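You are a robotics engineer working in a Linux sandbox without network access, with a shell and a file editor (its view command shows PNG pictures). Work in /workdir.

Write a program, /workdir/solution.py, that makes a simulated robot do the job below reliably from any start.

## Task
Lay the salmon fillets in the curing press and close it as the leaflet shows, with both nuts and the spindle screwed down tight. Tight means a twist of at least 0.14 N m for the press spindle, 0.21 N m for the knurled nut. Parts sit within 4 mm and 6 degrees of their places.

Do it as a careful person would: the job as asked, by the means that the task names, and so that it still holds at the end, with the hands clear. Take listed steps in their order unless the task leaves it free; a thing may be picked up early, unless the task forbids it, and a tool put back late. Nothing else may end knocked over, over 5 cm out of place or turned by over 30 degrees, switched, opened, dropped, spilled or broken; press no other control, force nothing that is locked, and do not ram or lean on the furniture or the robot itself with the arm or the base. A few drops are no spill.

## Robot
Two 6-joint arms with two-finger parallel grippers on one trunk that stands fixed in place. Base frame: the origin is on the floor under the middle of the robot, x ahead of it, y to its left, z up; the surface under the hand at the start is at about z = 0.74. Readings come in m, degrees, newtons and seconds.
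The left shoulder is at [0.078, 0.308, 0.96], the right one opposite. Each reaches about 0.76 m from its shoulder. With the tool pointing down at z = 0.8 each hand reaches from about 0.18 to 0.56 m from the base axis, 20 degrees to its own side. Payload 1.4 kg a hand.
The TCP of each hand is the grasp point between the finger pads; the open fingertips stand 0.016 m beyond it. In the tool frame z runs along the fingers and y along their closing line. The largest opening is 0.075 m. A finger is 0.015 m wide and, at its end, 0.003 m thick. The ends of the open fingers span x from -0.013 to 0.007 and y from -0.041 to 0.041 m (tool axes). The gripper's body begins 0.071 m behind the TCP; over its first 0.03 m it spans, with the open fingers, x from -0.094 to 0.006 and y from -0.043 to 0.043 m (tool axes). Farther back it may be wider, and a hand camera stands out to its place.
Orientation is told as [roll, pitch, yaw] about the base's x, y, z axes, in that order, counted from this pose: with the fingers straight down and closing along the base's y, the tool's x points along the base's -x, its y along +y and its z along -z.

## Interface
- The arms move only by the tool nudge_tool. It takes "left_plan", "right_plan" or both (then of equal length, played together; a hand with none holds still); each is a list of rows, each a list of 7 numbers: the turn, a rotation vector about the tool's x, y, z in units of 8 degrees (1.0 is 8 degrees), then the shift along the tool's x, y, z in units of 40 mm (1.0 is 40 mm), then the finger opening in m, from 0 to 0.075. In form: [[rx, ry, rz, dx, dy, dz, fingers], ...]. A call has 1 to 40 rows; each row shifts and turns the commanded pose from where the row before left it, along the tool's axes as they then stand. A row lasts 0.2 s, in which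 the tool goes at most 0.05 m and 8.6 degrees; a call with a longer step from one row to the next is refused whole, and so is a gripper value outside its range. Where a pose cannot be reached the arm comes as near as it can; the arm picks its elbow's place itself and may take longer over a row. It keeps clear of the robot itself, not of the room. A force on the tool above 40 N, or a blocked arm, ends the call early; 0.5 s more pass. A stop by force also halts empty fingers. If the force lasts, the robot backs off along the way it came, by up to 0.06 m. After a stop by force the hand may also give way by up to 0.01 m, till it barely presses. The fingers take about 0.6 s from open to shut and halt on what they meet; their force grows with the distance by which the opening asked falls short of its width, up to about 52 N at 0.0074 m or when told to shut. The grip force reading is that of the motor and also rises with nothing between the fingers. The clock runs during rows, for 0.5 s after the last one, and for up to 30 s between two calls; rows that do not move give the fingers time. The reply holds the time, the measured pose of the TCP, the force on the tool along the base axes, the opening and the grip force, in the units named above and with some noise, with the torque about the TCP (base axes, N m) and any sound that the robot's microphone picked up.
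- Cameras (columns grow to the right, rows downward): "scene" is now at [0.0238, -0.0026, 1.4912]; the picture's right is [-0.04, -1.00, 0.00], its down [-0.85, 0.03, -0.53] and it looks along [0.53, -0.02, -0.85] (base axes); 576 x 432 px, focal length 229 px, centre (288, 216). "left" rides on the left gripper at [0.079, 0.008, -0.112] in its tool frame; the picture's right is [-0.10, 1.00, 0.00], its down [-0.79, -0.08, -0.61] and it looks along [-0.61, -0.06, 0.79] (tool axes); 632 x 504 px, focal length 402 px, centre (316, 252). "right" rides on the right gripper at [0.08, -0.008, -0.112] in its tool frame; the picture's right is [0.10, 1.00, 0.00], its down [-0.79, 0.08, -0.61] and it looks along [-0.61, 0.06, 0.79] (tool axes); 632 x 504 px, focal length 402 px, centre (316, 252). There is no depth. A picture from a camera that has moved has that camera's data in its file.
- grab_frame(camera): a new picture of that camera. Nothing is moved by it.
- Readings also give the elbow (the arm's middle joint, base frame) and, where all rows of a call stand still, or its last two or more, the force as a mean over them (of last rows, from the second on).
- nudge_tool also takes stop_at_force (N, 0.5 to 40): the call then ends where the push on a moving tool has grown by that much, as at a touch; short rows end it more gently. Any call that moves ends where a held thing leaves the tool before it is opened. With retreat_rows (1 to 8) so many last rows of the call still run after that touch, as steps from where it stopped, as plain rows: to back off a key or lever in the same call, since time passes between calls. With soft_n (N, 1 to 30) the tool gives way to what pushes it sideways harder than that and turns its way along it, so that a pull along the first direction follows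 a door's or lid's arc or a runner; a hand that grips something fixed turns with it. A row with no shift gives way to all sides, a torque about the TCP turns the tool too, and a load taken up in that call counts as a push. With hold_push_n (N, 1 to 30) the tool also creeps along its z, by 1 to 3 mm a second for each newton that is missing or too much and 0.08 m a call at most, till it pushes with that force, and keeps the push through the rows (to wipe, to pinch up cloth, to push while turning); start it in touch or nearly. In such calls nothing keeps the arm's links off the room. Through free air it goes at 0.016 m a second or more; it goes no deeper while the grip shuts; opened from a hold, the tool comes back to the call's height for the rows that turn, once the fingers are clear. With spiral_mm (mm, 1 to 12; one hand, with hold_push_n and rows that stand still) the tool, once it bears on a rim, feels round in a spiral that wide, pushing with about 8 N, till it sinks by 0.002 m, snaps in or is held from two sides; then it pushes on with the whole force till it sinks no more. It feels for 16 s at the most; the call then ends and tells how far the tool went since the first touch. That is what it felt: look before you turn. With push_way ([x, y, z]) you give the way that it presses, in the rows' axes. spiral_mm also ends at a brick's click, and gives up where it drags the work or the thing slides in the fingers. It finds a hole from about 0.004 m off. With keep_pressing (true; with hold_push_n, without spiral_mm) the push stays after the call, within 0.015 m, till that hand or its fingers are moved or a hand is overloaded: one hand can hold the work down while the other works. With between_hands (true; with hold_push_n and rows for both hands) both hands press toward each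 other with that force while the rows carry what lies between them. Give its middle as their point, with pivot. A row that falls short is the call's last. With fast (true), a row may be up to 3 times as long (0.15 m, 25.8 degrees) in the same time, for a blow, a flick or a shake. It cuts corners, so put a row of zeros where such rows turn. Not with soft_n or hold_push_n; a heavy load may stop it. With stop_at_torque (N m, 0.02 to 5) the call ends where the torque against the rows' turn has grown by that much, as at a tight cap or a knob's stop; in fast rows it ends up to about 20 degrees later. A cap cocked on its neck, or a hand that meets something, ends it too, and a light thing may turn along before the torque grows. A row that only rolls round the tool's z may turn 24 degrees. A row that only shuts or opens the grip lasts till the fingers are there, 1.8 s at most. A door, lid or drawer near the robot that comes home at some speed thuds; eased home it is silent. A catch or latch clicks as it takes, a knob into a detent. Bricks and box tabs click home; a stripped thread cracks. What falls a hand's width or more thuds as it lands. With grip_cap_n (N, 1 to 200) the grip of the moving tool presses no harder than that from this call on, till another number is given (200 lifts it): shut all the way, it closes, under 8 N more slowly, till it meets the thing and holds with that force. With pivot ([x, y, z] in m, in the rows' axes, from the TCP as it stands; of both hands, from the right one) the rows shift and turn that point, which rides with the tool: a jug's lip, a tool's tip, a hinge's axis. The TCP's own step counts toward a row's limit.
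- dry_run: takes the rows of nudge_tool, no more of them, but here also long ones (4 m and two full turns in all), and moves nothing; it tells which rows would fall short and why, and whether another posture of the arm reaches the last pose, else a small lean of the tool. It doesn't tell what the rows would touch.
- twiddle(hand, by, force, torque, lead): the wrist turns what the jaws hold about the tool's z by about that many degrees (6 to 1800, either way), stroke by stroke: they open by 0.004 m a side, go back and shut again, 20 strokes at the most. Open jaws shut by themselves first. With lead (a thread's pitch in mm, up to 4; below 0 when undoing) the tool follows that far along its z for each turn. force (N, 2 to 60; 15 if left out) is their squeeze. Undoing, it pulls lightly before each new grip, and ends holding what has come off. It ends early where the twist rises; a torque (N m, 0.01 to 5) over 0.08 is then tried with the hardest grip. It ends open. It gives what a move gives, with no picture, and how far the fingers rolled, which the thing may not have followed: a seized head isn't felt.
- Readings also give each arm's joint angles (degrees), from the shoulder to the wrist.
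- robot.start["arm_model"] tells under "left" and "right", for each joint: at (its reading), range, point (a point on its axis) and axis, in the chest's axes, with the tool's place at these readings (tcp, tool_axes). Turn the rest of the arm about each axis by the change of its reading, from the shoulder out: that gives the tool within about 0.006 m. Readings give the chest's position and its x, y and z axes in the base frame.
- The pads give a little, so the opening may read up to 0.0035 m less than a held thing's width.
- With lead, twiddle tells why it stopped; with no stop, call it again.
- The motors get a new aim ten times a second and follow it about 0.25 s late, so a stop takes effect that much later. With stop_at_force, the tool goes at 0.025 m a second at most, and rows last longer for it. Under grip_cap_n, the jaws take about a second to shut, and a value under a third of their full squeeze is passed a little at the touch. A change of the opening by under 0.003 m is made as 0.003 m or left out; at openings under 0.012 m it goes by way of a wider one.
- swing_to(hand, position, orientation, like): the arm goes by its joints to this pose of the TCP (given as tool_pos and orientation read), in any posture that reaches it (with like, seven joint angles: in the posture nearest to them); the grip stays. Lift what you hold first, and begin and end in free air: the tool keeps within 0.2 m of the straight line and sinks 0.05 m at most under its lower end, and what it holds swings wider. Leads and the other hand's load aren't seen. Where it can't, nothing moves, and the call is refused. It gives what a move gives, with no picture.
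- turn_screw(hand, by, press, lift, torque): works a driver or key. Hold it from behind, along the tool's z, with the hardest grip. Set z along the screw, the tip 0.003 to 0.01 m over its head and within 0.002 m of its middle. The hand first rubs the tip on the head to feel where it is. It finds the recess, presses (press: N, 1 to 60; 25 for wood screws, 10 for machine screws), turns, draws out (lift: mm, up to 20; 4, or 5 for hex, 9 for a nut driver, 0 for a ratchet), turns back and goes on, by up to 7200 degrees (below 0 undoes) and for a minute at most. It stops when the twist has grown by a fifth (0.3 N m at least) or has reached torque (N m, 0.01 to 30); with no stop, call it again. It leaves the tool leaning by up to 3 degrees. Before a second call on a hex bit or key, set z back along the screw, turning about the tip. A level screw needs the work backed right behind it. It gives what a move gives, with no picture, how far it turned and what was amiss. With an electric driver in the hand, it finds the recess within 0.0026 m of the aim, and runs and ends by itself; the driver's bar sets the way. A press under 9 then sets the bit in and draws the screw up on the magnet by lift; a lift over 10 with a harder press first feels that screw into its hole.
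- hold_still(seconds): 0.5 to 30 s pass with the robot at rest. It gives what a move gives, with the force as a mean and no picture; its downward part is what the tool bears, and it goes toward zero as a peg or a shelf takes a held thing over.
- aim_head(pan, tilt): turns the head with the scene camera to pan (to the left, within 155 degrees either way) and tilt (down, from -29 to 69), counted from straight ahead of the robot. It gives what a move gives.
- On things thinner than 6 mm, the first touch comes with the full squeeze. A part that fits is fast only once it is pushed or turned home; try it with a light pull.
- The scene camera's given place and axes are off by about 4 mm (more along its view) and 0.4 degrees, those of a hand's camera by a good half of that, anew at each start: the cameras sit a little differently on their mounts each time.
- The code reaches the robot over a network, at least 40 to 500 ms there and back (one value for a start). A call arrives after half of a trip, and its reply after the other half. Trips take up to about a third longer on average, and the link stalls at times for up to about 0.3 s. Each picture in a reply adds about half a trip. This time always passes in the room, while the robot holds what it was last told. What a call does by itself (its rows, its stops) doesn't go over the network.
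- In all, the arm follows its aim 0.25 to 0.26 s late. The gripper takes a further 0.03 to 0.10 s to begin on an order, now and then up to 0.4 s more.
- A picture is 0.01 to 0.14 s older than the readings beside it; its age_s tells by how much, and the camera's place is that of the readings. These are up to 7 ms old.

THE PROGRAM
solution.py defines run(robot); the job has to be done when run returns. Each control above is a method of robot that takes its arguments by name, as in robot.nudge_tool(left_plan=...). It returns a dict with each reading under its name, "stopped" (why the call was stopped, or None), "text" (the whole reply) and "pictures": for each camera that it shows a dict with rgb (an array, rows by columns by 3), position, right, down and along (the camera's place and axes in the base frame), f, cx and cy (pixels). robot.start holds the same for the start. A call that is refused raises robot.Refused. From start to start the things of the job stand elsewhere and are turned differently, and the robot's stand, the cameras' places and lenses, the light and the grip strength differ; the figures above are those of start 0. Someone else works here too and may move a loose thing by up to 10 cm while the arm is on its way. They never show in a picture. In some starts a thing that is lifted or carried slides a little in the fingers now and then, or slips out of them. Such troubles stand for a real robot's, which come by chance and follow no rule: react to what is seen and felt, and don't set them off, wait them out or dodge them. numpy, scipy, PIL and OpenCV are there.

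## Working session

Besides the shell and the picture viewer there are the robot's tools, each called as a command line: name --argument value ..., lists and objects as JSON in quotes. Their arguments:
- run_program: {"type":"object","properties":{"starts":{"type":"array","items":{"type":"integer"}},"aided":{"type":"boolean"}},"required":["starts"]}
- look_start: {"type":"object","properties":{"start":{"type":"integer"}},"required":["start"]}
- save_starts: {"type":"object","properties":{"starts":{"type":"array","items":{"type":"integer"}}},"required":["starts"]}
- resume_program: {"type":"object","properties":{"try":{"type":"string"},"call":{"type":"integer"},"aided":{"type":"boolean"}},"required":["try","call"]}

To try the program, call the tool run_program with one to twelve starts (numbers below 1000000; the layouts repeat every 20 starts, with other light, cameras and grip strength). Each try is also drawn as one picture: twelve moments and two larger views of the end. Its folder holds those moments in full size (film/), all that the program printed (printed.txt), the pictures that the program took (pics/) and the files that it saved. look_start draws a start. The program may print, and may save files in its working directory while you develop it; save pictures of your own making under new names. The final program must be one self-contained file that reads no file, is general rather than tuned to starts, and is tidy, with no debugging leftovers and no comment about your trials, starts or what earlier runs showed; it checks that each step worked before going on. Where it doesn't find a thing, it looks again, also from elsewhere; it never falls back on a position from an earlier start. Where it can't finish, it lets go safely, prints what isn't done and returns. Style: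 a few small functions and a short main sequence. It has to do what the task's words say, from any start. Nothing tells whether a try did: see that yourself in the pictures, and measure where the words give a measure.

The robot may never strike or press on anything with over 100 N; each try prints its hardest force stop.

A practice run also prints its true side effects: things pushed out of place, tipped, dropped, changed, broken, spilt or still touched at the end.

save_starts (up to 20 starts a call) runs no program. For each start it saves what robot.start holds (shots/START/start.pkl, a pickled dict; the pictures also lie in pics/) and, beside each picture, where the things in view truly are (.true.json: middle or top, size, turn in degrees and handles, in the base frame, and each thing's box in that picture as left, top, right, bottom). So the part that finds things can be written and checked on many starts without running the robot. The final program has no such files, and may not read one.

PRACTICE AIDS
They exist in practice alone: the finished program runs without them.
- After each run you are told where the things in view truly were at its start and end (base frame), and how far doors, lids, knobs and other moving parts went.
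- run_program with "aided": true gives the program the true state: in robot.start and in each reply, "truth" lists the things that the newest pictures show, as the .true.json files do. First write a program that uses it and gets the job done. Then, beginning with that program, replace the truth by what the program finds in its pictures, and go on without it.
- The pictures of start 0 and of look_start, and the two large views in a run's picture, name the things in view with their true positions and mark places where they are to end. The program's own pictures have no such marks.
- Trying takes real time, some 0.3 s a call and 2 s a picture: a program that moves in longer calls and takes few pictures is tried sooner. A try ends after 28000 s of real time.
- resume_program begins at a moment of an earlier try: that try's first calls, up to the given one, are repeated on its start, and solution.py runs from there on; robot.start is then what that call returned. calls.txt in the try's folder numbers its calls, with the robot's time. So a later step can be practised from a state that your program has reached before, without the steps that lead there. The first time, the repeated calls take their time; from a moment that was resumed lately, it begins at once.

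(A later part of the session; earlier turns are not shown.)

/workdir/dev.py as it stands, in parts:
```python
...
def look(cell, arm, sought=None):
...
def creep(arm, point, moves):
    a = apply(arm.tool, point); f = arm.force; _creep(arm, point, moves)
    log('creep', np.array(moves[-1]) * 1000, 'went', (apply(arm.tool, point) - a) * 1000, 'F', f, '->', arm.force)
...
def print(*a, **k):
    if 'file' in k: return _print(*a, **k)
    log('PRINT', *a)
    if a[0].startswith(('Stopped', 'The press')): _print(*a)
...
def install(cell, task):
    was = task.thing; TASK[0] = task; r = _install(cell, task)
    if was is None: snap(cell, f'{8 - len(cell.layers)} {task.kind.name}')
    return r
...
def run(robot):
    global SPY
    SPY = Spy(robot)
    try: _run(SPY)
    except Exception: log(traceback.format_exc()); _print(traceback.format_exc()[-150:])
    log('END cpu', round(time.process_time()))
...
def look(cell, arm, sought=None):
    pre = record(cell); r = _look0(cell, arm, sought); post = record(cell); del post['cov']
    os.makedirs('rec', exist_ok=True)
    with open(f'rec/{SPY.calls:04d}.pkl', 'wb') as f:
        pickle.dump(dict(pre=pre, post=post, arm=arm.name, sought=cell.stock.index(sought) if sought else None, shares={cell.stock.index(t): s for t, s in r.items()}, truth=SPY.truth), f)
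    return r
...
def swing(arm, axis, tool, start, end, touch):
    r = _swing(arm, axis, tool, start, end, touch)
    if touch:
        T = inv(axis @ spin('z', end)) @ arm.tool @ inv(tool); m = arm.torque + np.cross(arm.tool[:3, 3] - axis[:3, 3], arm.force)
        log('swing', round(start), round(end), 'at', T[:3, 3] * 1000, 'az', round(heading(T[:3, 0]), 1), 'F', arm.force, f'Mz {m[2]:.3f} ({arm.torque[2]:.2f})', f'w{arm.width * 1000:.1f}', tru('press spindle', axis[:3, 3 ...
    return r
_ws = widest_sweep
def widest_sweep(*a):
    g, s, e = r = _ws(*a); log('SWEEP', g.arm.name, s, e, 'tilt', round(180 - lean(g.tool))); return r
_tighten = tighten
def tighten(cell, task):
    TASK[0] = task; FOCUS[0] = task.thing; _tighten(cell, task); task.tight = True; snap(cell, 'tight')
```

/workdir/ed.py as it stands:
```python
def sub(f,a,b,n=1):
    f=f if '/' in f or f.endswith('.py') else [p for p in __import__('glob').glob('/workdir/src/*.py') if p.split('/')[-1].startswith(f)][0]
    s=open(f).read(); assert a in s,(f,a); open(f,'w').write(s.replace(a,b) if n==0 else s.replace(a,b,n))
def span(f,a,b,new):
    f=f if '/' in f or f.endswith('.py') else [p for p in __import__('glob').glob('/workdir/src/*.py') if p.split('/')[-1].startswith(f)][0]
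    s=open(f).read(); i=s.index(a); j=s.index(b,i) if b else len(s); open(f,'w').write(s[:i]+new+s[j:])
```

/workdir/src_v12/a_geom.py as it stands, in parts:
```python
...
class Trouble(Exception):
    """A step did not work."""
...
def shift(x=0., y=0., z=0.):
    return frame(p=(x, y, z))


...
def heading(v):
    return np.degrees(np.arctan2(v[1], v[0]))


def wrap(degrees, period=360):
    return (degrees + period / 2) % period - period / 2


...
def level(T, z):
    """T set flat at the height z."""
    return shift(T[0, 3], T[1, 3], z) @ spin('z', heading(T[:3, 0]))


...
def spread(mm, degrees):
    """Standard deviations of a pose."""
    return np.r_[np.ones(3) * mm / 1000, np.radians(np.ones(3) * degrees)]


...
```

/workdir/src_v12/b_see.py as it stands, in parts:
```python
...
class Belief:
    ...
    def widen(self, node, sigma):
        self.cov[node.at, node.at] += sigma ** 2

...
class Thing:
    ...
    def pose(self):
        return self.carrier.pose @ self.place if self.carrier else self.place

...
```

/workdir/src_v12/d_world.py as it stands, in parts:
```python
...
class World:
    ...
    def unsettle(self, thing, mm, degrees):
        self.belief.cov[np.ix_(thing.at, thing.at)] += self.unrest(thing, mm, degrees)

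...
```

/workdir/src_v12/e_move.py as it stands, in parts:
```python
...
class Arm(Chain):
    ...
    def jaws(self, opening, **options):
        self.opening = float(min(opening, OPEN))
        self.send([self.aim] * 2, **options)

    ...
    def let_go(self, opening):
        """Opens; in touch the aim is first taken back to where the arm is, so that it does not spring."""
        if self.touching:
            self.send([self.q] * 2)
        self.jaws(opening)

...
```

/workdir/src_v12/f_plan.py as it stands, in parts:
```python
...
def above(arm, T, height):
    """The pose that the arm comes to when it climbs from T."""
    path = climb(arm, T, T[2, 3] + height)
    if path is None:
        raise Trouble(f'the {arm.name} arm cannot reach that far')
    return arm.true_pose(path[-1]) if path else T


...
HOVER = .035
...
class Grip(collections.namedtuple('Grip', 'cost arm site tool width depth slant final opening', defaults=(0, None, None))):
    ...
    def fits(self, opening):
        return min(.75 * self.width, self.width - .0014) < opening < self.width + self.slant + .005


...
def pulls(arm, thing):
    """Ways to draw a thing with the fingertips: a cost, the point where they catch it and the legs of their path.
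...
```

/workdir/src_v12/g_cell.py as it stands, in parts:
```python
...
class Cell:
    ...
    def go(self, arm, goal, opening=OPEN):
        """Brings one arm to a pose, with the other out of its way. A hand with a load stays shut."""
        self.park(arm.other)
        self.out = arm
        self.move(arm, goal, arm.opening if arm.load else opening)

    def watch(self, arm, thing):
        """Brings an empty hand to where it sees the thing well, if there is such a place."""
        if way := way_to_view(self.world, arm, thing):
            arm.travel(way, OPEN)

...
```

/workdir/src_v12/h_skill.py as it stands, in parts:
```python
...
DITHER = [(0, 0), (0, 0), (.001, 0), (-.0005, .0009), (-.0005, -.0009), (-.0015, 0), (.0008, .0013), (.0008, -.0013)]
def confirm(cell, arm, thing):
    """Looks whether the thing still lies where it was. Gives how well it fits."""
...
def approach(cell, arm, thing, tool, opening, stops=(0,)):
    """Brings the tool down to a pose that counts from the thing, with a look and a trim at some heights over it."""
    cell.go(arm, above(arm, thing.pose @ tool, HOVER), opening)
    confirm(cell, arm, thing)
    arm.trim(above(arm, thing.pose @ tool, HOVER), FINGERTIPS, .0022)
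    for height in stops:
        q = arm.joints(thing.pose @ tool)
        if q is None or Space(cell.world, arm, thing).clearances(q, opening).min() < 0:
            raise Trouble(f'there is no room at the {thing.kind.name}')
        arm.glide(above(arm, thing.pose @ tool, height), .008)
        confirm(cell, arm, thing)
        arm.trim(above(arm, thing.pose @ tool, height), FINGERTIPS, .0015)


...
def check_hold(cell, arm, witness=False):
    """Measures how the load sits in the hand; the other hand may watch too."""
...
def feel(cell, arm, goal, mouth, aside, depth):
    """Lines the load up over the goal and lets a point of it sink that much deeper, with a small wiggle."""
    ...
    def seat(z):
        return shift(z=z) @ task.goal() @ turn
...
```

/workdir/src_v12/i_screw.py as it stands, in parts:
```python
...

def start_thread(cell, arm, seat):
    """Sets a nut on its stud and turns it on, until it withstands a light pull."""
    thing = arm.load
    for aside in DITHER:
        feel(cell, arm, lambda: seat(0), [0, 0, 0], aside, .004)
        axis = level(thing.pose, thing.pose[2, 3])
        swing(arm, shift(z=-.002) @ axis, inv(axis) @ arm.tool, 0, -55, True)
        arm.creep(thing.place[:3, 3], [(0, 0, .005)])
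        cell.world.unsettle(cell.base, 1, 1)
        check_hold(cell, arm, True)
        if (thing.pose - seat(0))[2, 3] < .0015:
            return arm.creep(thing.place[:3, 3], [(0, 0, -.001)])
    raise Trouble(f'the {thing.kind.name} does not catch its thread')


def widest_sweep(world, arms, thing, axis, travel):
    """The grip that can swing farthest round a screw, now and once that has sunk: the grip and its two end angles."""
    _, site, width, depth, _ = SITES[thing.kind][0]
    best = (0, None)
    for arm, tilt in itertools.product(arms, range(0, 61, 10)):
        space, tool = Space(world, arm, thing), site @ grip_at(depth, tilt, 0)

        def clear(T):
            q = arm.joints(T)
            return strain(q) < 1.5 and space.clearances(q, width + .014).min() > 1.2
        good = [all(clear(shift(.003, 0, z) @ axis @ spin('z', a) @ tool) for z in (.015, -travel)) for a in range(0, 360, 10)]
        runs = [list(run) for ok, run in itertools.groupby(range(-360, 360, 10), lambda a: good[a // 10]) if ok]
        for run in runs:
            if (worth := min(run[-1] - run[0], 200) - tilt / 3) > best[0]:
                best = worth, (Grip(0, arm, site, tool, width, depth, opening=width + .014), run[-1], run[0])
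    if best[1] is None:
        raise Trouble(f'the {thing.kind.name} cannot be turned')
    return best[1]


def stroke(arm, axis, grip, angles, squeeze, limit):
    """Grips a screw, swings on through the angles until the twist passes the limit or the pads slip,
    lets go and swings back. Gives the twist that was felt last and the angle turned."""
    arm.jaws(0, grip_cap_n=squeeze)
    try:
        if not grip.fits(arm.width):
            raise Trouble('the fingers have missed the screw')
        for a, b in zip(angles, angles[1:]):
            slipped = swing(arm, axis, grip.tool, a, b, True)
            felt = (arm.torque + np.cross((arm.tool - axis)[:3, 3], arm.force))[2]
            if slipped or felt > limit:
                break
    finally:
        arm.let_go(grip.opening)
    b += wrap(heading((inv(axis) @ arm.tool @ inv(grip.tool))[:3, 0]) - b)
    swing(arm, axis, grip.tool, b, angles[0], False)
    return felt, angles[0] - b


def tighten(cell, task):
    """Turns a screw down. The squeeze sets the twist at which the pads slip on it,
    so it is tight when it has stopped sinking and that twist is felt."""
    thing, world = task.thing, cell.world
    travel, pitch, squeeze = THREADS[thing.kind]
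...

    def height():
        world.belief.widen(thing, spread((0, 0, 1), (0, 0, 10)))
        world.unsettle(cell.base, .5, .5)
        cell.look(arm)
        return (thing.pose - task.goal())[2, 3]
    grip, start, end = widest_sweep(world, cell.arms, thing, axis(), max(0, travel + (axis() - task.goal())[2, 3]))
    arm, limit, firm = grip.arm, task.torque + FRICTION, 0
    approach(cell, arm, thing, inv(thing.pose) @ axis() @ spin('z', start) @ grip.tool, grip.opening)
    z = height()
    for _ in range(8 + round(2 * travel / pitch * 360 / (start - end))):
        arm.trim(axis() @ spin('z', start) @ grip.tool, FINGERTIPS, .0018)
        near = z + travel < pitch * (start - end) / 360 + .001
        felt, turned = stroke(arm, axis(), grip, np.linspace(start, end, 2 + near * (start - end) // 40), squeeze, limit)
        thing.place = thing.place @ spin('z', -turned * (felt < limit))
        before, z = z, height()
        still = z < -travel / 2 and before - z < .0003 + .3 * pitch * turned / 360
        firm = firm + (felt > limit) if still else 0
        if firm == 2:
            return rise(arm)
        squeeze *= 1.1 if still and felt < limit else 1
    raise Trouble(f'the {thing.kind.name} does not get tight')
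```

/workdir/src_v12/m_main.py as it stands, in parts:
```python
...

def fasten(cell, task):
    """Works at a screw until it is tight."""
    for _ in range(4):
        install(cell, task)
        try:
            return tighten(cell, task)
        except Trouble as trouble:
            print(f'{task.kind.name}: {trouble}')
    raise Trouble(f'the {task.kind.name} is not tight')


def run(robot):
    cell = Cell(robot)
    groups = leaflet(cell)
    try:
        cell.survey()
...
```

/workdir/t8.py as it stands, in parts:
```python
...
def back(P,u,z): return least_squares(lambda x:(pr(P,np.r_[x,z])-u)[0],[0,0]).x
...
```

```bash
cd /workdir && cat dev.py | head -150; cat x0.py; cat u3.py
```

```text
# ======================= DEV HARNESS (not part of the final program)
import copyreg, pickle, os, time, traceback, glob, sys, types
np.set_printoptions(precision=1, suppress=True, linewidth=200)
KINDS = {k.name: k for k in list(globals().values()) if isinstance(k, Kind)}
class _Save(pickle.Pickler):
    def persistent_id(s, o):
        if isinstance(o, Kind): return ('kind', o.name)
        if isinstance(o, Spy): return ('robot', 0)
        if isinstance(o, Sight): return ('none', 0)
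        if isinstance(o, type) and globals().get(o.__name__) is o and o.__module__ == Kind.__module__: return ('class', o.__name__)
class _Load(pickle.Unpickler):
    def persistent_load(s, p): return {'kind': lambda n: KINDS[n], 'robot': lambda n: SPY, 'none': lambda n: None, 'class': lambda n: globals()[n]}[p[0]](p[1])
SPY = None
def log(*a):
    with open('log.txt', 'a') as f: print(f'[{SPY.calls:3d} {SPY.time:6.1f}]', *a, file=f)
class Spy:
    def __init__(s, r): s.r, s.calls, s.time, s.start, s.Refused, s.truth, s.reply, s.n = r, 0, r.start.get('time', 0), r.start, r.Refused, None, r.start, 0
    def __getattr__(s, name):
        def call(**kw):
            s.calls += 1
            r = getattr(s.r, name)(**kw); s.time = r.get('time', s.time); s.truth = r.get('truth') if name == 'grab_frame' else s.truth
            if name != 'grab_frame': s.reply = r
            if r.get('truth') and name != 'grab_frame':
                with open('truth.pkl', 'ab') as f: pickle.dump((s.calls, [f.name for f in traceback.extract_stack()[-14:-1]], [(x['name'], x['centre'], x['yaw'], x['tilt']) for x in r['truth']], {k: v for k, v in r.items() if k.startswith(('left_', 'right_'))}), f)
            for x in r.get('truth') or []:
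                if x['name'] == 'press base':
                    now = (*x['centre'], x['yaw'])
                    if s.__dict__.get('was', now) != now: log('   BASE MOVED', name, now)
                    s.was = now
            with open('calls_full.txt', 'a') as f: print(s.calls, name, {k: (len(v) if k.endswith('plan') else v) for k, v in kw.items()}, '\n   ', r['text'].replace('\n', ' | ')[:1500], file=f)
            extra = [l for l in r['text'].split('\n') if not l.startswith(('time', 'left_', 'right_', 'chest', 'head', 'left joints', 'right joints', 'stops so far'))] if name != 'grab_frame' else []
            if extra: log('   !', name, ' | '.join(extra)[:300])
            return r
        return call
def short(t): return t.kind.name.replace('press ', '').replace(' slice', '').split()[-1][:6]
def verr(cell, t):
    """error against the truth, relative to the base, mm"""
    T = SPY.truth or []; out = ''
    for x in T:
        if x['name'] == 'press base': cell.tbase = x
    if not hasattr(cell, 'tbase'): return ''
    b = cell.tbase; B = shift(b['centre'][0], b['centre'][1], TABLE) @ spin('z', b['yaw']); E = cell.base.pose
    if (B[:3, 0] @ E[:3, 0]) < 0: B = B @ spin('z', 180)
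    c = apply(B @ inv(E) @ t.pose, [0, 0, t.kind.solids[:, 6].max() / 2]); d = [(c - x['centre'], x) for x in T if x['name'] == t.kind.name]
    if not d: return ''
    e, x = min(d, key=lambda a: norm(a[0]))
    return f"err{(e * 1000).round(0)} tilt {lean(t.pose):.0f}/{x['tilt']}"
FOCUS = [None]
_look = Cell.look
def look(cell, arm, sought=None):
    t0 = time.process_time(); r = _look(cell, arm, sought); v = cell.last; SPY.n += 1
    im = cv2.resize(v.rgb[..., ::-1], None, fx=2, fy=2, interpolation=cv2.INTER_CUBIC)
    for t in cell.world.things:
        for u in v.project(apply(t.pose, v.outline(t, cell.world.things)[0])):
            cv2.circle(im, tuple(int(a) for a in np.round(u * 2 + .5)), 1, (0, 255, 0) if r.get(t, 0) > .55 else (0, 0, 255), -1)
    cv2.imwrite(f'd{SPY.calls:04d}.jpg', im)
    f = arm.load or arm.other.load or sought or FOCUS[0]
    log('look', arm.name[0], f'{time.process_time() - t0:.1f}s', f'w{arm.width * 1000:.1f}', *([short(f), f'{r.get(f, -1):.2f}', verr(cell, f)] if f else []),
        *(['inhand', f.place[:3, 3] * 1000] if f and f.held else []), *(['off', offset(TASK[0], f)] if f and TASK[0] and TASK[0].kind is f.kind and offset(TASK[0], f) else []), '| low:', *[f'{short(t)}{s:.1f}' for t, s in r.items() if s < .55])
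    return r
Cell.look = look
_trim = Arm.trim
def trim(arm, goal, points, *within):
    m = lambda: f"{arm.miss(goal, points).mean(0) * 1000 * [1, 1, 2]}{norm(arm.miss(goal, points), axis=1).max() * 1000:.1f}"
    c = SPY.calls; a = m(); _trim(arm, goal, points, *within)
    if SPY.calls > c: log('trim', a, '->', m(), SPY.calls - c, 'calls')
Arm.trim = trim
_take = take
def take(cell, thing, grip):
    FOCUS[0] = thing; G = inv(grip.site) @ grip.tool
    log('TAKE', short(thing), thing.pose[:3, 3] * 1000, grip.arm.name, 'ROUGH' * (grip.final is None), f'cost {grip.cost:.1f} w{grip.width * 1000:.0f} lean {lean(thing.pose):.0f} tilt {np.degrees(np.arctan2(-G[2, 0], -G[2, 2])):.0f} swing {np.degrees(np.arcsin(G[0, 1])):.0f} open {grip.opening * 1000:.0f} at', grip.site[:3, 3] * 1000)
    return _take(cell, thing, grip)
_creep = Arm.creep
def creep(arm, point, moves):
    a = apply(arm.tool, point); f = arm.force; _creep(arm, point, moves)
    log('creep', np.array(moves[-1]) * 1000, 'went', (apply(arm.tool, point) - a) * 1000, 'F', f, '->', arm.force)
Arm.creep = creep
_follow = Arm.follow
def follow(arm, path, step, touch=False, rest=3, degrees=7, **options):
    g = arm.gain; _follow(arm, path, step, touch, rest, degrees, **options)
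    with open('lag.txt', 'a') as f: _print(SPY.calls, arm.name[0], int(touch), rest, f'{g:.2f}', *(path[-1] - arm.q).round(2), *((arm.links(path[-1])[6] - arm.links(arm.q)[6])[:3, 3] * 1000).round(2), *arm.q.round(0), *arm.force, file=f)
Arm.follow = follow
_print = print
def print(*a, **k):
    if 'file' in k: return _print(*a, **k)
    log('PRINT', *a)
    if a[0].startswith(('Stopped', 'The press')): _print(*a)
_pull = choose_pull
def choose_pull(world, arms, thing):
    FOCUS[0] = thing; t0 = time.process_time(); r = _pull(world, arms, thing)
    log('PULL', short(thing), thing.pose[:3, 3] * 1000, r[0].name, 'catch', r[1][:3, 3] * 1000, 'q', r[0].joints(r[1]), 'legs', *[l[:2] * 1000 for l in np.diff(r[2], axis=0)], 'z', round((r[2][0][2] - TABLE) * 1000), f'{time.process_time() - t0:.0f}s'); return r
_spot = free_spot
def free_spot(world, arm, task):
    t0 = time.process_time(); T = _spot(world, arm, task); log('SPOT', T[:3, 3] * 1000, round(bearing(T)), 'lean', round(lean(T)), f'{time.process_time() - t0:.0f}s'); return T
TASK = [None]
def offset(task, thing):
    off = inv(task.goal()) @ thing.pose
    return f'{off[:3, 3] * 1000} turn {wrap(heading(off[:3, 0]), thing.kind.period or 1):.1f} lean {lean(off):.1f}' if norm(off[:3, 3]) < .07 else ''
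_met = Task.met_by
def met_by(task, thing, *a):
    r = _met(task, thing, *a); TASK[0] = task
    if offset(task, thing): log('SEATED' if r else 'NOT SEATED', short(thing), offset(task, thing))
    return r
Task.met_by = met_by
_install = install
def install(cell, task):
    was = task.thing; TASK[0] = task; r = _install(cell, task)
    if was is None: snap(cell, f'{8 - len(cell.layers)} {task.kind.name}')
    return r
_init, _survey, _leaflet, _run = Cell.__init__, Cell.survey, leaflet, run
def init(cell, robot): cell.__dict__.update(restore().__dict__) if SPY.time > 5 else _init(cell, robot)
def survey(cell):
    if SPY.time < 5: _survey(cell); snap(cell, 'survey')
def leaflet(cell):
    if SPY.time < 5: cell.layers = _leaflet(cell)
    cell.layers[:] = [l for l in cell.layers if not all(getattr(t, 'tight', 0) for t in l)]
    return cell.layers
Cell.__init__, Cell.survey = init, survey
_bv = way_to_view
def way_to_view(world, arm, thing):
    t0 = time.process_time(); r = _bv(world, arm, thing)
    if not thing.held: FOCUS[0] = thing
    if r is None: log('NO VIEW'); return r
    d = (arm.true_pose(r[-1][0][-1]) @ arm.mount)[:3, 3] - thing.pose[:3, 3]; log('view', arm.name[0], short(thing), f'dist {norm(d):.2f} az {heading(d):.0f} el {np.degrees(np.arcsin(d[2] / norm(d))):.0f} {time.process_time() - t0:.0f}s'); return r
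def start_no(): return int(os.getcwd().split('_start')[-1])
def torque(arm): return np.array(SPY.reply[arm.name + '_wrist_torque'])
def jt(arm):
    L = arm.links(arm.q); f = force(arm); return arm.axes(L).T @ np.r_[f, torque(arm) + np.cross(L[6][:3, 3], f)]
def force(arm): return np.array(SPY.reply[arm.name + '_force'])
def snap(cell, tag):
    SPY.hold_still(seconds=.5)
    with open(f'snap_{SPY.time:.1f}.pkl', 'wb') as f: _Save(f).dump((cell, SPY.calls))
    log('SNAP', tag)
def restore():
    """the cell of the snapshot taken at the time at which this try begins"""
    s = os.getcwd().split('_start')[-1]
    files = sorted(glob.glob(f'/workdir/runs/*_start{s}/snap_*.pkl'), key=lambda f: (abs(float(f.split('snap_')[1][:-4]) - SPY.time) // .3, -os.path.getmtime(f)))
    with open(files[0], 'rb') as f: cell, SPY.calls = _Load(f).load()
    log('RESTORED', files[0]); return cell
def run(robot):
    global SPY
    SPY = Spy(robot)
    try: _run(SPY)
    except Exception: log(traceback.format_exc()); _print(traceback.format_exc()[-150:])
    log('END cpu', round(time.process_time()))
def record(cell):
    S = cell.stock; car = lambda t: None if t.carrier is None else t.carrier.name if t.held else 'base'
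    return dict(cov=cell.world.belief.cov.astype(np.float32), head=(cell.head.error.copy(), cell.head.told, cell.head.white),
import sys,json,glob,cv2,numpy as np
src=''.join(open(f).read() for f in sorted(glob.glob('src/*.py'))); exec(src)
np.set_printoptions(precision=1,suppress=True)
def pic(d,n):
    f=glob.glob(f'{d}/pics/{n:03d}_*.png')[0]; p=json.load(open(f[:-3]+'json')); p['rgb']=cv2.imread(f)[...,::-1].copy(); return p,f.split('_')[-1][:-4]
if __name__=='__main__':
  from mont import mont
  d='runs/043_start204'; ims=[]
  for n in map(int,sys.argv[1:]):
    w=World(); Head.SIGMA=spread(8,3); h=Head(w.belief); h.shake=lambda a:0; p,name=pic(d,n); v=View(p,h)
    if name!='scene':
        c=Chain(name,w.belief); c.take_place(h.told); v.owner=c; c.mask_hand(v)
    b=w.add(BASE); w.lay(b,shift(.488,.038,TABLE)@spin('z',-91),2,1); w.things.append(b)
    di=w.add(DISH); w.hand_over(di,b,b.pose@shift(z=.024),spread(.7,.5)); w.things.append(di)
    pl=w.add(PLATE); w.hand_over(pl,b,b.pose@shift(z=.072),spread((7,7,.3),(.3,.3,3))); w.things.append(pl)
    s=[w.measure(v,t,.3) for t in (b,b,di,pl,pl)]
    print(n,name,s,pl.place[:3,3]*1000)
    im=v.rgb[...,::-1].copy()
    for t in w.things:
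        for u in v.project(apply(t.pose,v.outline(t,w.things)[0])): cv2.circle(im,tuple(int(a) for a in np.round(u)),1,(0,255,0),-1)
    ims.append(im)
  mont(ims,cols=3,scale=.7)
```

```bash
cd /workdir && cat > p1.py <<'EOF'
from ed import *
span('i_','def start_thread','def widest_sweep','''def start_thread(cell, arm, seat):
    """Sets a nut on its stud and turns it on, until it withstands two light pulls."""
    thing = arm.load

    def withstands(pull):
        arm.creep(thing.place[:3, 3], [(0, 0, pull)])
        cell.world.unsettle(cell.base, 1, 1)
        check_hold(cell, arm, True)
        off = (thing.pose - seat(0))[:3, 3]
        return off[2] < .002 and norm(off[:2]) < .0038
    for aside in DITHER:
        feel(cell, arm, lambda: seat(0), [0, 0, 0], aside, .004)
        axis = level(thing.pose, thing.pose[2, 3])
        swing(arm, shift(z=-.002) @ axis, inv(axis) @ arm.tool, 0, -55, True)
        if withstands(.005) and withstands(.004):
            return arm.creep(thing.place[:3, 3], [(0, 0, -.001)])
    raise Trouble(f'the {thing.kind.name} does not catch its thread')


''')
sub('i_','''now and once that has sunk: the grip and its two end angles."""''','''now and once that has sunk: the grip and its two end angles.
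    Slanting pads are less apt to roll off it."""''')
sub('i_',"min(run[-1] - run[0], 200) - tilt / 3) > best[0]","min(run[-1] - run[0], 200) * (1 - abs(tilt - 35) / 100)) > best[0]")
span('i_','def stroke','def tighten','''def stroke(arm, axis, grip, angles, squeeze, limit):
    """Grips a screw, swings on through the angles until the twist passes the limit or the pads begin to roll off,
    lets go and swings back. Gives the twist that was felt last, the angle turned and whether it ended early."""
    def hand():
        return inv(axis) @ arm.tool @ inv(grip.tool)
    arm.jaws(0, grip_cap_n=squeeze)
    width, middle = arm.width, hand()[:2, 3]
    try:
        if not grip.fits(width):
            raise Trouble('the fingers have missed the screw')
        for a, b in zip(angles, angles[1:]):
            slipped = swing(arm, axis, grip.tool, a, b, True)
            felt = (arm.torque + np.cross((arm.tool - axis)[:3, 3], arm.force))[2]
            if early := slipped or felt > limit or norm(hand()[:2, 3] - middle) > .005 or arm.width < width - .0025:
                break
    finally:
        arm.let_go(grip.opening)
    b += wrap(heading(hand()[:3, 0]) - b)
    swing(arm, axis, grip.tool, b, angles[0], False)
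    return felt, angles[0] - b, early


''')
sub('i_','''    def height():
        world.belief.widen(thing, spread((0, 0, 1), (0, 0, 10)))
        world.unsettle(cell.base, .5, .5)
''','''    def height(jolted=False):
        world.belief.widen(thing, spread((0, 0, 1), (0, 0, 10)))
        world.unsettle(cell.base, *(2, 4) if jolted else (.5, .5))
''')
sub('i_',"felt, turned = stroke(arm, axis(), grip, np.linspace(start, end, 2 + near * (start - end) // 40), squeeze, limit)","felt, turned, early = stroke(arm, axis(), grip, np.linspace(start, end, 2 + near * (start - end) // 13), squeeze, limit)")
sub('i_',"before, z = z, height()","before, z = z, height(early)")
sub('h_','''    cell.go(arm, above(arm, thing.pose @ tool, HOVER), opening)
    confirm(cell, arm, thing)
''','''    cell.go(arm, above(arm, thing.pose @ tool, HOVER), opening)
    if confirm(cell, arm, thing) < .45:
        raise Trouble(f'the {thing.kind.name} is not where it should be')
''')
span('m_','def fasten','def run','''def fasten(cell, task):
    """Works at a screw until it is tight. The press is light, so each attempt begins with a look at where it stands."""
    for _ in range(6):
        try:
            cell.world.unsettle(cell.base, 3, 6)
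            cell.watch(cell.out, cell.base)
            cell.look(cell.out)
            install(cell, task)
            return tighten(cell, task)
        except Trouble as trouble:
            print(f'{task.kind.name}: {trouble}')
    raise Trouble(f'the {task.kind.name} is not tight')


''')
EOF
python3 p1.py; sed -n 150,260p dev.py; for s in 140 144 149; do grep -n "SWEEP" -A3 runs/042_start$s/log.txt | grep look | cut -c1-150; done
```

```text
    return dict(cov=cell.world.belief.cov.astype(np.float32), head=(cell.head.error.copy(), cell.head.told, cell.head.white),
                arms=[dict(error=a.error.copy(), mount=a.mount, q=a.q.copy(), width=a.width, white=a.white, opening=a.opening, load=S.index(a.load) if a.load else None) for a in cell.arms],
                things=[(t.place.copy(), car(t), t in cell.world.things) for t in S], rim=cell.world.rim)
_look0 = Cell.look
def look(cell, arm, sought=None):
    pre = record(cell); r = _look0(cell, arm, sought); post = record(cell); del post['cov']
    os.makedirs('rec', exist_ok=True)
    with open(f'rec/{SPY.calls:04d}.pkl', 'wb') as f:
        pickle.dump(dict(pre=pre, post=post, arm=arm.name, sought=cell.stock.index(sought) if sought else None, shares={cell.stock.index(t): s for t, s in r.items()}, truth=SPY.truth), f)
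    return r
Cell.look = look
def tru(name, p):
    T = [x for x in SPY.reply.get('truth') or SPY.truth or [] if x['name'] == name]
    if not T: return ''
    x = min(T, key=lambda x: norm(np.array(x['centre']) - p)); return f"TRUE {x['centre']} yaw {x['yaw']} tilt {x['tilt']}"
_swing = swing
def swing(arm, axis, tool, start, end, touch):
    r = _swing(arm, axis, tool, start, end, touch)
    if touch:
        T = inv(axis @ spin('z', end)) @ arm.tool @ inv(tool); m = arm.torque + np.cross(arm.tool[:3, 3] - axis[:3, 3], arm.force)
        log('swing', round(start), round(end), 'at', T[:3, 3] * 1000, 'az', round(heading(T[:3, 0]), 1), 'F', arm.force, f'Mz {m[2]:.3f} ({arm.torque[2]:.2f})', f'w{arm.width * 1000:.1f}', tru('press spindle', axis[:3, 3]) if FOCUS[0].kind is SPINDLE else '')
    return r
_ws = widest_sweep
def widest_sweep(*a):
    g, s, e = r = _ws(*a); log('SWEEP', g.arm.name, s, e, 'tilt', round(180 - lean(g.tool))); return r
_tighten = tighten
def tighten(cell, task):
    TASK[0] = task; FOCUS[0] = task.thing; _tighten(cell, task); task.tight = True; snap(cell, 'tight')
473-[770 1429.0] look r 0.3s w44.0 nut 1.00  off [ 0.1 -0.2 -1.2] turn -0.2 lean 0.3 | low:
474-[772 1431.9] look r 0.4s w44.0 nut 0.96  off [ 0.  -0.2 -1. ] turn -0.2 lean 0.4 | low:
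518-[866 1661.4] look l 0.2s w44.0 nut 0.93  off [ 0.2  0.3 -1.6] turn -0.0 lean 0.1 | low:
520-[869 1665.7] look l 0.2s w44.0 nut 0.95  off [ 0.1  0.3 -1.3] turn -0.0 lean 0.1 | low:
653-[1100 2164.4] look l 0.3s w61.1 spindl 0.93 err[-0. -1. -0.] tilt 1/0 off [-0.3  0.4 -0.4] turn 29.4 lean 0.5 | low:
655-[1103 2168.7] look l 0.4s w61.1 spindl 0.77 err[-0. -1. -0.] tilt 0/0 off [-0.3  0.5 -0.3] turn 29.4 lean 0.4 | low:
609-[986 1711.7] look r 0.5s w44.1 nut 0.93  off [ 0.4 -0.5 -2.4] turn -0.4 lean 0.4 | low: collar0.5
611-[989 1715.9] look r 0.5s w44.1 nut 0.97  off [ 0.3 -0.2 -2. ] turn -0.4 lean 0.4 | low: fillet0.2
674-[1114 1997.4] look l 0.3s w44.1 nut 0.93  off [ 0.6  0.9 -1.3] turn -0.0 lean 1.4 | low:
676-[1117 2001.6] look l 0.2s w43.7 nut 0.90  off [ 0.7  0.9 -1.3] turn -0.0 lean 1.3 | low:
799-[1339 2476.7] look l 0.5s w60.8 spindl 0.92 err[ 1.  0. -0.] tilt 0/0 off [ 1.3 -1.6 -0.3] turn -13.7 lean 0.0 | low:
801-[1342 2481.1] look l 0.5s w60.8 spindl 0.86 err[ 1.  0. -0.] tilt 0/0 off [ 1.2 -1.6 -0.3] turn -13.7 lean 0.2 | low: dish0.5
518-[834 1528.7] look r 0.3s w44.0 nut 0.98  off [ 0.1 -0.4 -1.7] turn 0.2 lean 0.2 | low:
519-[836 1531.4] look r 0.3s w44.0 nut 0.98  off [-0.1 -0.4 -1.4] turn 0.1 lean 0.3 | low:
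563-[932 1768.0] look l 0.2s w44.0 nut 0.96  off [ 0.1 -0.5 -1.2] turn 0.2 lean 0.2 | low:
565-[935 1772.1] look l 0.2s w44.0 nut 0.95  off [ 0.1 -0.5 -1. ] turn 0.2 lean 0.1 | low:
647-[1093 2116.2] look l 0.4s w60.5 spindl 1.00 err[ 1. -1.  0.] tilt 0/0 off [-0.7 -0.5 -0.1] turn 0.1 lean 0.1 | low: rack0.3
648-[1095 2119.0] look l 0.5s w60.5 spindl 0.96 err[ 0. -1.  0.] tilt 0/0 off [-0.8 -0.4 -0.2] turn 0.1 lean 0.1 | low:
```

```bash
cd /workdir && for d in runs/04[0-2]_start*; do grep "SWEEP" -A6 $d/log.txt | grep look | awk '{print $7,$8}' | tr '\n' ' '; echo; done | head -40; grep -n "swing" runs/042_start144/log.txt | tail -42 | cut -c1-200
```

```text
nut 1.00 nut 0.96 nut 0.97 nut 0.96 nut 0.93 nut 0.95 nut 0.97 spindl 0.93 spindl 0.77 spindl 0.87 
nut 0.94 nut 0.95 nut 0.96 nut 0.90 nut 0.93 nut 0.93 nut 0.93 spindl 0.94 spindl 0.95 spindl 0.97 spindl 0.93 
nut 0.94 nut 0.99 nut 0.99 nut 0.99 nut 0.97 nut 1.00 spindl 0.97 spindl 0.90 spindl 0.90 
nut 0.98 nut 0.92 nut 0.99 nut 0.96 nut 0.96 nut 0.95 nut 0.98 spindl 0.80 spindl 0.89 spindl 0.88 
nut 0.93 nut 0.97 nut 0.98 nut 0.93 nut 0.90 nut 0.93 spindl 0.92 spindl 0.86 spindl 0.86 
nut 0.96 nut 0.82 nut 0.97 nut 0.96 nut 0.90 nut 0.93 spindl 0.76 spindl 0.84 spindl 0.84 
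nut 0.98 nut 0.98 nut 0.99 nut 0.97 nut 0.93 nut 0.99 nut 0.96 nut 0.95 nut 0.98 nut 0.94 spindl 0.94 spindl 0.86 spindl 0.88 
nut 0.98 nut 0.98 nut 0.98 nut 0.96 nut 0.95 nut 0.96 spindl 1.00 spindl 0.96 spindl 0.95 spindl 0.96 
nut 0.97 nut 0.94 nut 0.92 nut 0.95 nut 0.98 nut 0.99 nut 0.95 spindl 0.98 spindl 0.91 spindl 0.89 spindl 0.89 
nut 0.99 nut 0.97 nut 0.99 nut 0.91 nut 0.88 nut 0.97 nut 0.98 nut 0.97 nut 0.98 spindl 0.86 spindl 0.85 spindl 0.86 
nut 0.96 nut 0.99 nut 0.97 nut 0.93 nut 0.96 nut 0.95 nut 0.94 spindl 0.93 spindl 0.82 spindl 0.82 
nut 0.94 nut 0.95 nut 0.98 nut 0.98 nut 0.95 nut 0.97 nut 0.96 spindl 0.92 spindl 0.81 spindl 0.83 
722:[1209 2219.9] swing -67 -105 at [20.8  9.8  2.3] az 29.7 F [1.6 0.  1.3] Mz -0.053 (-0.05) w2.0 
726:[1216 2231.9] swing 10 -28 at [-7.3  1.4  0.2] az 0.6 F [-4.1 -1.8 -0.4] Mz 0.084 (0.10) w27.3 
728:[1217 2235.3] swing -28 -67 at [-25.2   0.6   2.5] az -0.7 F [ 0.1 -0.3  1.8] Mz 0.028 (0.02) w0.0 
730:[1223 2246.0] swing 10 -28 at [ 2.5 -0.1 -1.5] az -0.0 F [-8.1  5.  -0.1] Mz 0.025 (0.02) w27.7 
732:[1224 2249.4] swing -28 -67 at [23.8  2.8  0.8] az 0.4 F [ 0.3  1.2 -0.8] Mz 0.019 (0.00) w0.0 
735:[1231 2261.6] swing 10 -28 at [ 2.7 -0.1 -0.7] az -0.3 F [-8.3  4.4 -6.6] Mz -0.032 (-0.04) w27.7 
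737:[1232 2265.5] swing -28 -67 at [23.6  2.4  1.3] az 0.2 F [0.9 0.4 1.7] Mz -0.001 (0.00) w0.0 
741:[1240 2278.3] swing 10 -28 at [ 1.6  0.3 -1.4] az 0.9 F [-7.2  3.1 -9. ] Mz 0.169 (0.17) w28.1 
744:[1241 2281.7] swing -28 -67 at [22.6  2.9  1.2] az 0.4 F [2.6 0.6 0.6] Mz -0.014 (0.00) w0.0 
747:[1248 2292.9] swing 10 -28 at [-1.   0.4  1.1] az 2.2 F [-8.1  2.5  0.7] Mz 0.340 (0.36) w28.9 
748:[1249 2295.3] swing -28 -67 at [0.1 0.4 0.1] az 3.4 F [ 4.8 -1.2  7.2] Mz 0.613 (0.61) w28.9 
760:[1266 2348.5] TAKE spindl [ 679.  -271.9  745.8] right ROUGH cost 1.3 w12 lean 74 tilt 50 swing 0 open 34 at [ 1.6 -0.8 30.7]
771:[1289 2386.5] TAKE spindl [327.6 -24.2 746.3] right  cost 0.0 w47 lean 74 tilt -0 swing -0 open 69 at [ 0.4 -0.2 67.5]
804:[1347 2492.7] swing -50 -190 at [-9.1  7.1 -1.5] az 2.1 F [1.2 4.9 1. ] Mz 0.154 (0.13) w46.8 TRUE [0.484, 0.039, 0.904] yaw -1.0 tilt 0
807:[1355 2511.0] swing -50 -190 at [-9.8  6.4 -2.4] az 1.6 F [-2.6  5.2  0.3] Mz 0.166 (0.11) w46.8 TRUE [0.484, 0.039, 0.902] yaw -125.0 tilt 0
810:[1363 2529.5] swing -50 -190 at [-9.4  5.3 -2.2] az 1.6 F [-2.6  5.4  0.5] Mz 0.153 (0.10) w46.8 TRUE [0.484, 0.039, 0.901] yaw 107.0 tilt 0
813:[1370 2546.5] swing -50 -190 at [-8.8  4.  -5.1] az 1.3 F [-4.6  5.8  0.4] Mz 0.229 (0.16) w47.2 TRUE [0.484, 0.039, 0.9] yaw -15.0 tilt 0
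816:[1377 2563.7] swing -50 -190 at [-6.7  3.  -3.8] az 1.3 F [-5.2  5.9  1. ] Mz 0.153 (0.09) w46.8 TRUE [0.484, 0.039, 0.898] yaw -147.0 tilt 0
819:[1385 2581.6] swing -50 -190 at [-7.4  1.7 -2.6] az 1.5 F [-0.4  2.   0.7] Mz 0.079 (0.07) w46.8 TRUE [0.484, 0.039, 0.897] yaw 82.0 tilt 0
822:[1393 2599.9] swing -50 -190 at [-7.1  0.8 -5. ] az 1.3 F [-6.7  5.2  0. ] Mz 0.218 (0.15) w46.8 TRUE [0.484, 0.039, 0.895] yaw -47.0 tilt 0
825:[1400 2616.7] swing -50 -190 at [-5.8  0.3 -3.8] az 1.2 F [-6.6  5.3 -0.2] Mz 0.161 (0.10) w46.8 TRUE [0.484, 0.039, 0.894] yaw 179.0 tilt 0
828:[1408 2634.8] swing -50 -190 at [-6.  -0.1 -5.4] az 1.0 F [-7.   3.1  0.8] Mz 0.162 (0.10) w47.2 TRUE [0.484, 0.039, 0.892] yaw 45.0 tilt 0
831:[1415 2651.5] swing -50 -190 at [-3.  -0.7 -0.7] az 1.4 F [-5.5  3.5 -0.7] Mz 0.127 (0.09) w47.2 TRUE [0.484, 0.039, 0.891] yaw -89.0 tilt 0
834:[1422 2668.1] swing -50 -190 at [-5.3 -0.8 -4.8] az 1.2 F [-6.8  2.2  0.4] Mz 0.216 (0.16) w47.2 TRUE [0.484, 0.039, 0.889] yaw 137.0 tilt 0
837:[1429 2684.9] swing -50 -190 at [-4.1 -0.8 -2.8] az 1.2 F [-7.   3.6 -0.3] Mz 0.144 (0.09) w46.8 TRUE [0.484, 0.039, 0.888] yaw 4.0 tilt 0
839:[1435 2700.3] swing -50 -190 at [-2.1 -1.   0.2] az 1.0 F [-6.2  3.7  2. ] Mz 0.150 (0.11) w46.4 TRUE [0.484, 0.039, 0.886] yaw -127.0 tilt 0
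841:[1441 2712.3] swing -50 -85 at [-9.9 -0.9  0.1] az 0.2 F [-3.3 -0.7  6.2] Mz 0.075 (0.07) w46.8 TRUE [0.484, 0.039, 0.886] yaw -156.0 tilt 0
842:[1442 2714.7] swing -85 -120 at [-7.4 -6.4 -0.4] az 0.4 F [-0.6 -1.1  4.9] Mz 0.053 (0.04) w46.8 TRUE [0.484, 0.039, 0.886] yaw 171.0 tilt 0
843:[1443 2717.1] swing -120 -155 at [-1.1 -2.8 -1.3] az 1.2 F [-6.4  1.7  0.1] Mz 0.240 (0.22) w46.4 TRUE [0.484, 0.039, 0.885] yaw 137.0 tilt 0
844:[1444 2719.4] swing -155 -190 at [ 4.2 -0.4  0.2] az 1.4 F [-7.8  1.6  0. ] Mz 0.250 (0.24) w47.2 TRUE [0.484, 0.039, 0.885] yaw 120.0 tilt 0
846:[1450 2731.4] swing -50 -85 at [ 4.2 -2.1  1.9] az 0.8 F [ 0.3 -2.9  4.2] Mz 0.183 (0.18) w45.2 TRUE [0.484, 0.039, 0.885] yaw 120.0 tilt 0
848:[1451 2734.2] swing -85 -120 at [26.5 -7.5  7.5] az 0.2 F [ 2.1 -2.2  0.5] Mz 0.045 (0.04) w22.2 TRUE [0.484, 0.039, 0.885] yaw 120.0 tilt 0
851:[1460 2749.1] swing -50 -85 at [ 4.1 -2.5  0.3] az 1.0 F [ 5.4 -6.  -0.6] Mz 0.272 (0.26) w46.0 TRUE [0.484, 0.039, 0.885] yaw 120.0 tilt 0
853:[1461 2752.4] swing -85 -120 at [24.8 -7.9 11.8] az -0.3 F [ 4.4 -2.6  1.7] Mz 0.041 (0.01) w14.4 TRUE [0.484, 0.039, 0.885] yaw 120.0 tilt 0
856:[1468 2764.2] swing -50 -85 at [ 3.  -2.7 -1.8] az 1.4 F [ 4.7 -3.  -0.2] Mz 0.254 (0.24) w46.8 TRUE [0.484, 0.039, 0.885] yaw 120.0 tilt 0
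858:[1469 2767.5] swing -85 -120 at [26.6 -7.9  8.9] az -0.4 F [ 4.6 -3.4  3.2] Mz 0.039 (0.01) w16.0 TRUE [0.484, 0.039, 0.885] yaw 120.0 tilt 0
861:[1476 2779.4] swing -50 -85 at [ 0.7 -2.9 -2. ] az 2.6 F [ 6.2 -5.6  0.1] Mz 0.508 (0.48) w47.2 TRUE [0.484, 0.039, 0.885] yaw 120.0 tilt 0
863:[1482 2788.7] swing -50 -85 at [ 4.6 -3.1  2.4] az 1.2 F [ 2.2 -1.   2.2] Mz 0.256 (0.25) w44.9 TRUE [0.484, 0.039, 0.885] yaw 120.0 tilt 0
865:[1483 2791.8] swing -85 -120 at [26.  -6.8 10. ] az 1.7 F [ 3.5 -2.8  3.1] Mz 0.005 (-0.01) w14.0 TRUE [0.484, 0.039, 0.885] yaw 120.0 tilt 0
868:[1490 2803.8] swing -50 -85 at [ 4.9 -3.4  0.7] az 1.3 F [ 0.3 -1.2  1.5] Mz 0.271 (0.27) w45.6 TRUE [0.484, 0.039, 0.885] yaw 120.0 tilt 0
870:[1491 2806.9] swing -85 -120 at [27.5 -7.8  9.8] az 0.6 F [ 0.5 -1.7  0.1] Mz -0.001 (0.01) w3.5 TRUE [0.484, 0.039, 0.885] yaw 120.0 tilt 0
873:[1498 2818.9] swing -50 -85 at [ 3.2 -3.2 -1.5] az 1.7 F [ 6.  -4.1 -0.4] Mz 0.378 (0.36) w46.0 TRUE [0.484, 0.039, 0.885] yaw 120.0 tilt 0grep: runs/040_start122/log.txt: No such file or directory
grep: runs/041_start129/log.txt: No such file or directory
```

```bash
cd /workdir && sed -n 712,750p runs/042_start144/log.txt | cut -c1-190; sed -n 844,856p runs/042_start144/log.txt | cut -c1-190
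```

```text
[1198 2200.1] swing 10 -28 at [ 2.9 -0.4  0.8] az -0.3 F [7.1 0.1 2.2] Mz -0.064 (-0.06) w27.3 
[1199 2202.4] swing -28 -67 at [15.9  0.3  1.9] az 1.2 F [7.7 0.3 0.8] Mz 0.158 (0.19) w22.6 
[1200 2203.9]    ! nudge_tool stopped in row 3 (left hand): the held thing left the tool; the commanded pose is now the measured one
[1200 2203.9] swing -67 -105 at [18.6 14.8  2.2] az 30.7 F [-4.   2.4 -1.1] Mz 0.013 (-0.06) w1.2 
[1204 2209.9] look l 0.2s w43.7 nut 0.96  off [ 0.6  0.9 -6.5] turn 0.4 lean 0.8 | low:
[1205 2211.6] trim [ 4.3  4.3 -0.1]6.3 -> [-0.1 -1.3 -0.3]1.9 1 calls
[1207 2216.1] swing 10 -28 at [ 2.8 -0.2  0.3] az 0.2 F [ 5.9 -0.6  3.6] Mz -0.044 (-0.04) w27.7 
[1208 2218.4] swing -28 -67 at [15.5  0.7 -0.6] az 1.5 F [1.7 2.7 1.3] Mz 0.243 (0.22) w22.6 
[1209 2219.9]    BASE MOVED nudge_tool (0.484, 0.037, 0.822, -93.0)
[1209 2219.9]    ! nudge_tool stopped in row 4 (left hand): the held thing left the tool; the commanded pose is now the measured one
[1209 2219.9] swing -67 -105 at [20.8  9.8  2.3] az 29.7 F [1.6 0.  1.3] Mz -0.053 (-0.05) w2.0 
[1211 2222.1]    BASE MOVED nudge_tool (0.484, 0.038, 0.822, -93.0)
[1213 2225.7] look l 0.2s w43.7 nut 0.91  off [ 0.6  0.9 -6.6] turn -0.2 lean 0.8 | low:
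[1214 2227.5] trim [ 5.7  0.6 -0.7]6.3 -> [-1.   0.4 -0.6]1.7 1 calls
[1216 2231.9] swing 10 -28 at [-7.3  1.4  0.2] az 0.6 F [-4.1 -1.8 -0.4] Mz 0.084 (0.10) w27.3 
[1217 2235.3]    ! nudge_tool stopped in row 9 (left hand): the held thing left the tool; the commanded pose is now the measured one
[1217 2235.3] swing -28 -67 at [-25.2   0.6   2.5] az -0.7 F [ 0.1 -0.3  1.8] Mz 0.028 (0.02) w0.0 
[1221 2241.1] look l 0.2s w44.5 nut 0.92  off [ 0.6  0.9 -6.6] turn -0.1 lean 0.7 | low:
[1223 2246.0] swing 10 -28 at [ 2.5 -0.1 -1.5] az -0.0 F [-8.1  5.  -0.1] Mz 0.025 (0.02) w27.7 
[1224 2249.4]    ! nudge_tool stopped in row 9 (left hand): the held thing left the tool; the commanded pose is now the measured one
[1224 2249.4] swing -28 -67 at [23.8  2.8  0.8] az 0.4 F [ 0.3  1.2 -0.8] Mz 0.019 (0.00) w0.0 
[1228 2255.0] look l 0.2s w43.7 nut 0.94  off [ 0.6  1.  -6.5] turn 0.2 lean 0.7 | low:
[1229 2256.7] trim [ 2.5  2.6 -0.1]3.8 -> [-1.5 -0.5 -0.1]1.6 1 calls
[1231 2261.6] swing 10 -28 at [ 2.7 -0.1 -0.7] az -0.3 F [-8.3  4.4 -6.6] Mz -0.032 (-0.04) w27.7 
[1232 2265.5]    ! nudge_tool stopped in row 9 (left hand): the held thing left the tool; the commanded pose is now the measured one
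[1232 2265.5] swing -28 -67 at [23.6  2.4  1.3] az 0.2 F [0.9 0.4 1.7] Mz -0.001 (0.00) w0.0 
[1236 2271.2] look l 0.2s w43.7 nut 0.95  off [ 0.6  0.9 -6.5] turn -0.0 lean 0.7 | low:
[1238 2274.3] trim [3.3 1.9 0.9]3.9 -> [0.1 0.2 0.8]0.6 2 calls
[1239 2275.9]    BASE MOVED nudge_tool (0.483, 0.038, 0.822, -93.0)
[1240 2278.3] swing 10 -28 at [ 1.6  0.3 -1.4] az 0.9 F [-7.2  3.1 -9. ] Mz 0.169 (0.17) w28.1 
[1241 2281.7]    BASE MOVED nudge_tool (0.483, 0.038, 0.822, -92.0)
[1241 2281.7]    ! nudge_tool stopped in row 9 (left hand): the held thing left the tool; the commanded pose is now the measured one
[1241 2281.7] swing -28 -67 at [22.6  2.9  1.2] az 0.4 F [2.6 0.6 0.6] Mz -0.014 (0.00) w0.0 
[1245 2287.3] look l 0.2s w43.7 nut 0.95  off [ 0.5  1.  -6.5] turn -0.5 lean 0.6 | low:
[1246 2289.0] trim [1.9 2.7 0.8]3.5 -> [-1.5 -0.8 -1.3]1.9 1 calls
[1248 2292.9] swing 10 -28 at [-1.   0.4  1.1] az 2.2 F [-8.1  2.5  0.7] Mz 0.340 (0.36) w28.9 
[1249 2295.3] swing -28 -67 at [0.1 0.4 0.1] az 3.4 F [ 4.8 -1.2  7.2] Mz 0.613 (0.61) w28.9 
[1253 2300.6] look l 0.2s w43.7 nut 0.92  off [ 0.5  1.  -6.6] turn -0.4 lean 0.6 | low:
[1255 2304.1] SNAP tight
[1444 2719.4] swing -155 -190 at [ 4.2 -0.4  0.2] az 1.4 F [-7.8  1.6  0. ] Mz 0.250 (0.24) w47.2 TRUE [0.484, 0.039, 0.885] yaw 120.0 tilt 0
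[1448 2726.2] look l 0.5s w60.8 spindl 0.68 err[ 0. -1.  0.] tilt 1/0 off [  0.4  -1.8 -19.9] turn 23.1 lean 0.8 | low: dish0.5
[1450 2731.4] swing -50 -85 at [ 4.2 -2.1  1.9] az 0.8 F [ 0.3 -2.9  4.2] Mz 0.183 (0.18) w45.2 TRUE [0.484, 0.039, 0.885] yaw 120.0 tilt 0
[1451 2734.2]    ! nudge_tool stopped in row 8 (left hand): the held thing left the tool; the commanded pose is now the measured one
[1451 2734.2] swing -85 -120 at [26.5 -7.5  7.5] az 0.2 F [ 2.1 -2.2  0.5] Mz 0.045 (0.04) w22.2 TRUE [0.484, 0.039, 0.885] yaw 120.0 tilt 0
[1455 2739.7] look l 0.5s w60.8 spindl 0.66 err[ 0. -1.  0.] tilt 1/0 off [  0.4  -1.8 -20.2] turn 26.9 lean 0.8 | low: dish0.5
[1458 2744.4] trim [ 4.5 -1.8 -0.5]5.0 -> [-1.2  0.4 -0.7]1.5 3 calls
[1460 2749.1] swing -50 -85 at [ 4.1 -2.5  0.3] az 1.0 F [ 5.4 -6.  -0.6] Mz 0.272 (0.26) w46.0 TRUE [0.484, 0.039, 0.885] yaw 120.0 tilt 0
[1461 2752.4]    ! nudge_tool stopped in row 8 (left hand): the held thing left the tool; the commanded pose is now the measured one
[1461 2752.4] swing -85 -120 at [24.8 -7.9 11.8] az -0.3 F [ 4.4 -2.6  1.7] Mz 0.041 (0.01) w14.4 TRUE [0.484, 0.039, 0.885] yaw 120.0 tilt 0
[1465 2757.9] look l 0.5s w60.8 spindl 0.69 err[ 0. -0.  0.] tilt 1/0 off [  0.4  -1.8 -20.2] turn -29.2 lean 0.8 | low: dish0.5
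[1466 2760.0] trim [ 1.7 -0.7 -0. ]1.9 -> [-1.1  0.  -1. ]1.2 1 calls
[1468 2764.2] swing -50 -85 at [ 3.  -2.7 -1.8] az 1.4 F [ 4.7 -3.  -0.2] Mz 0.254 (0.24) w46.8 TRUE [0.484, 0.039, 0.885] yaw 120.0 tilt 0
```

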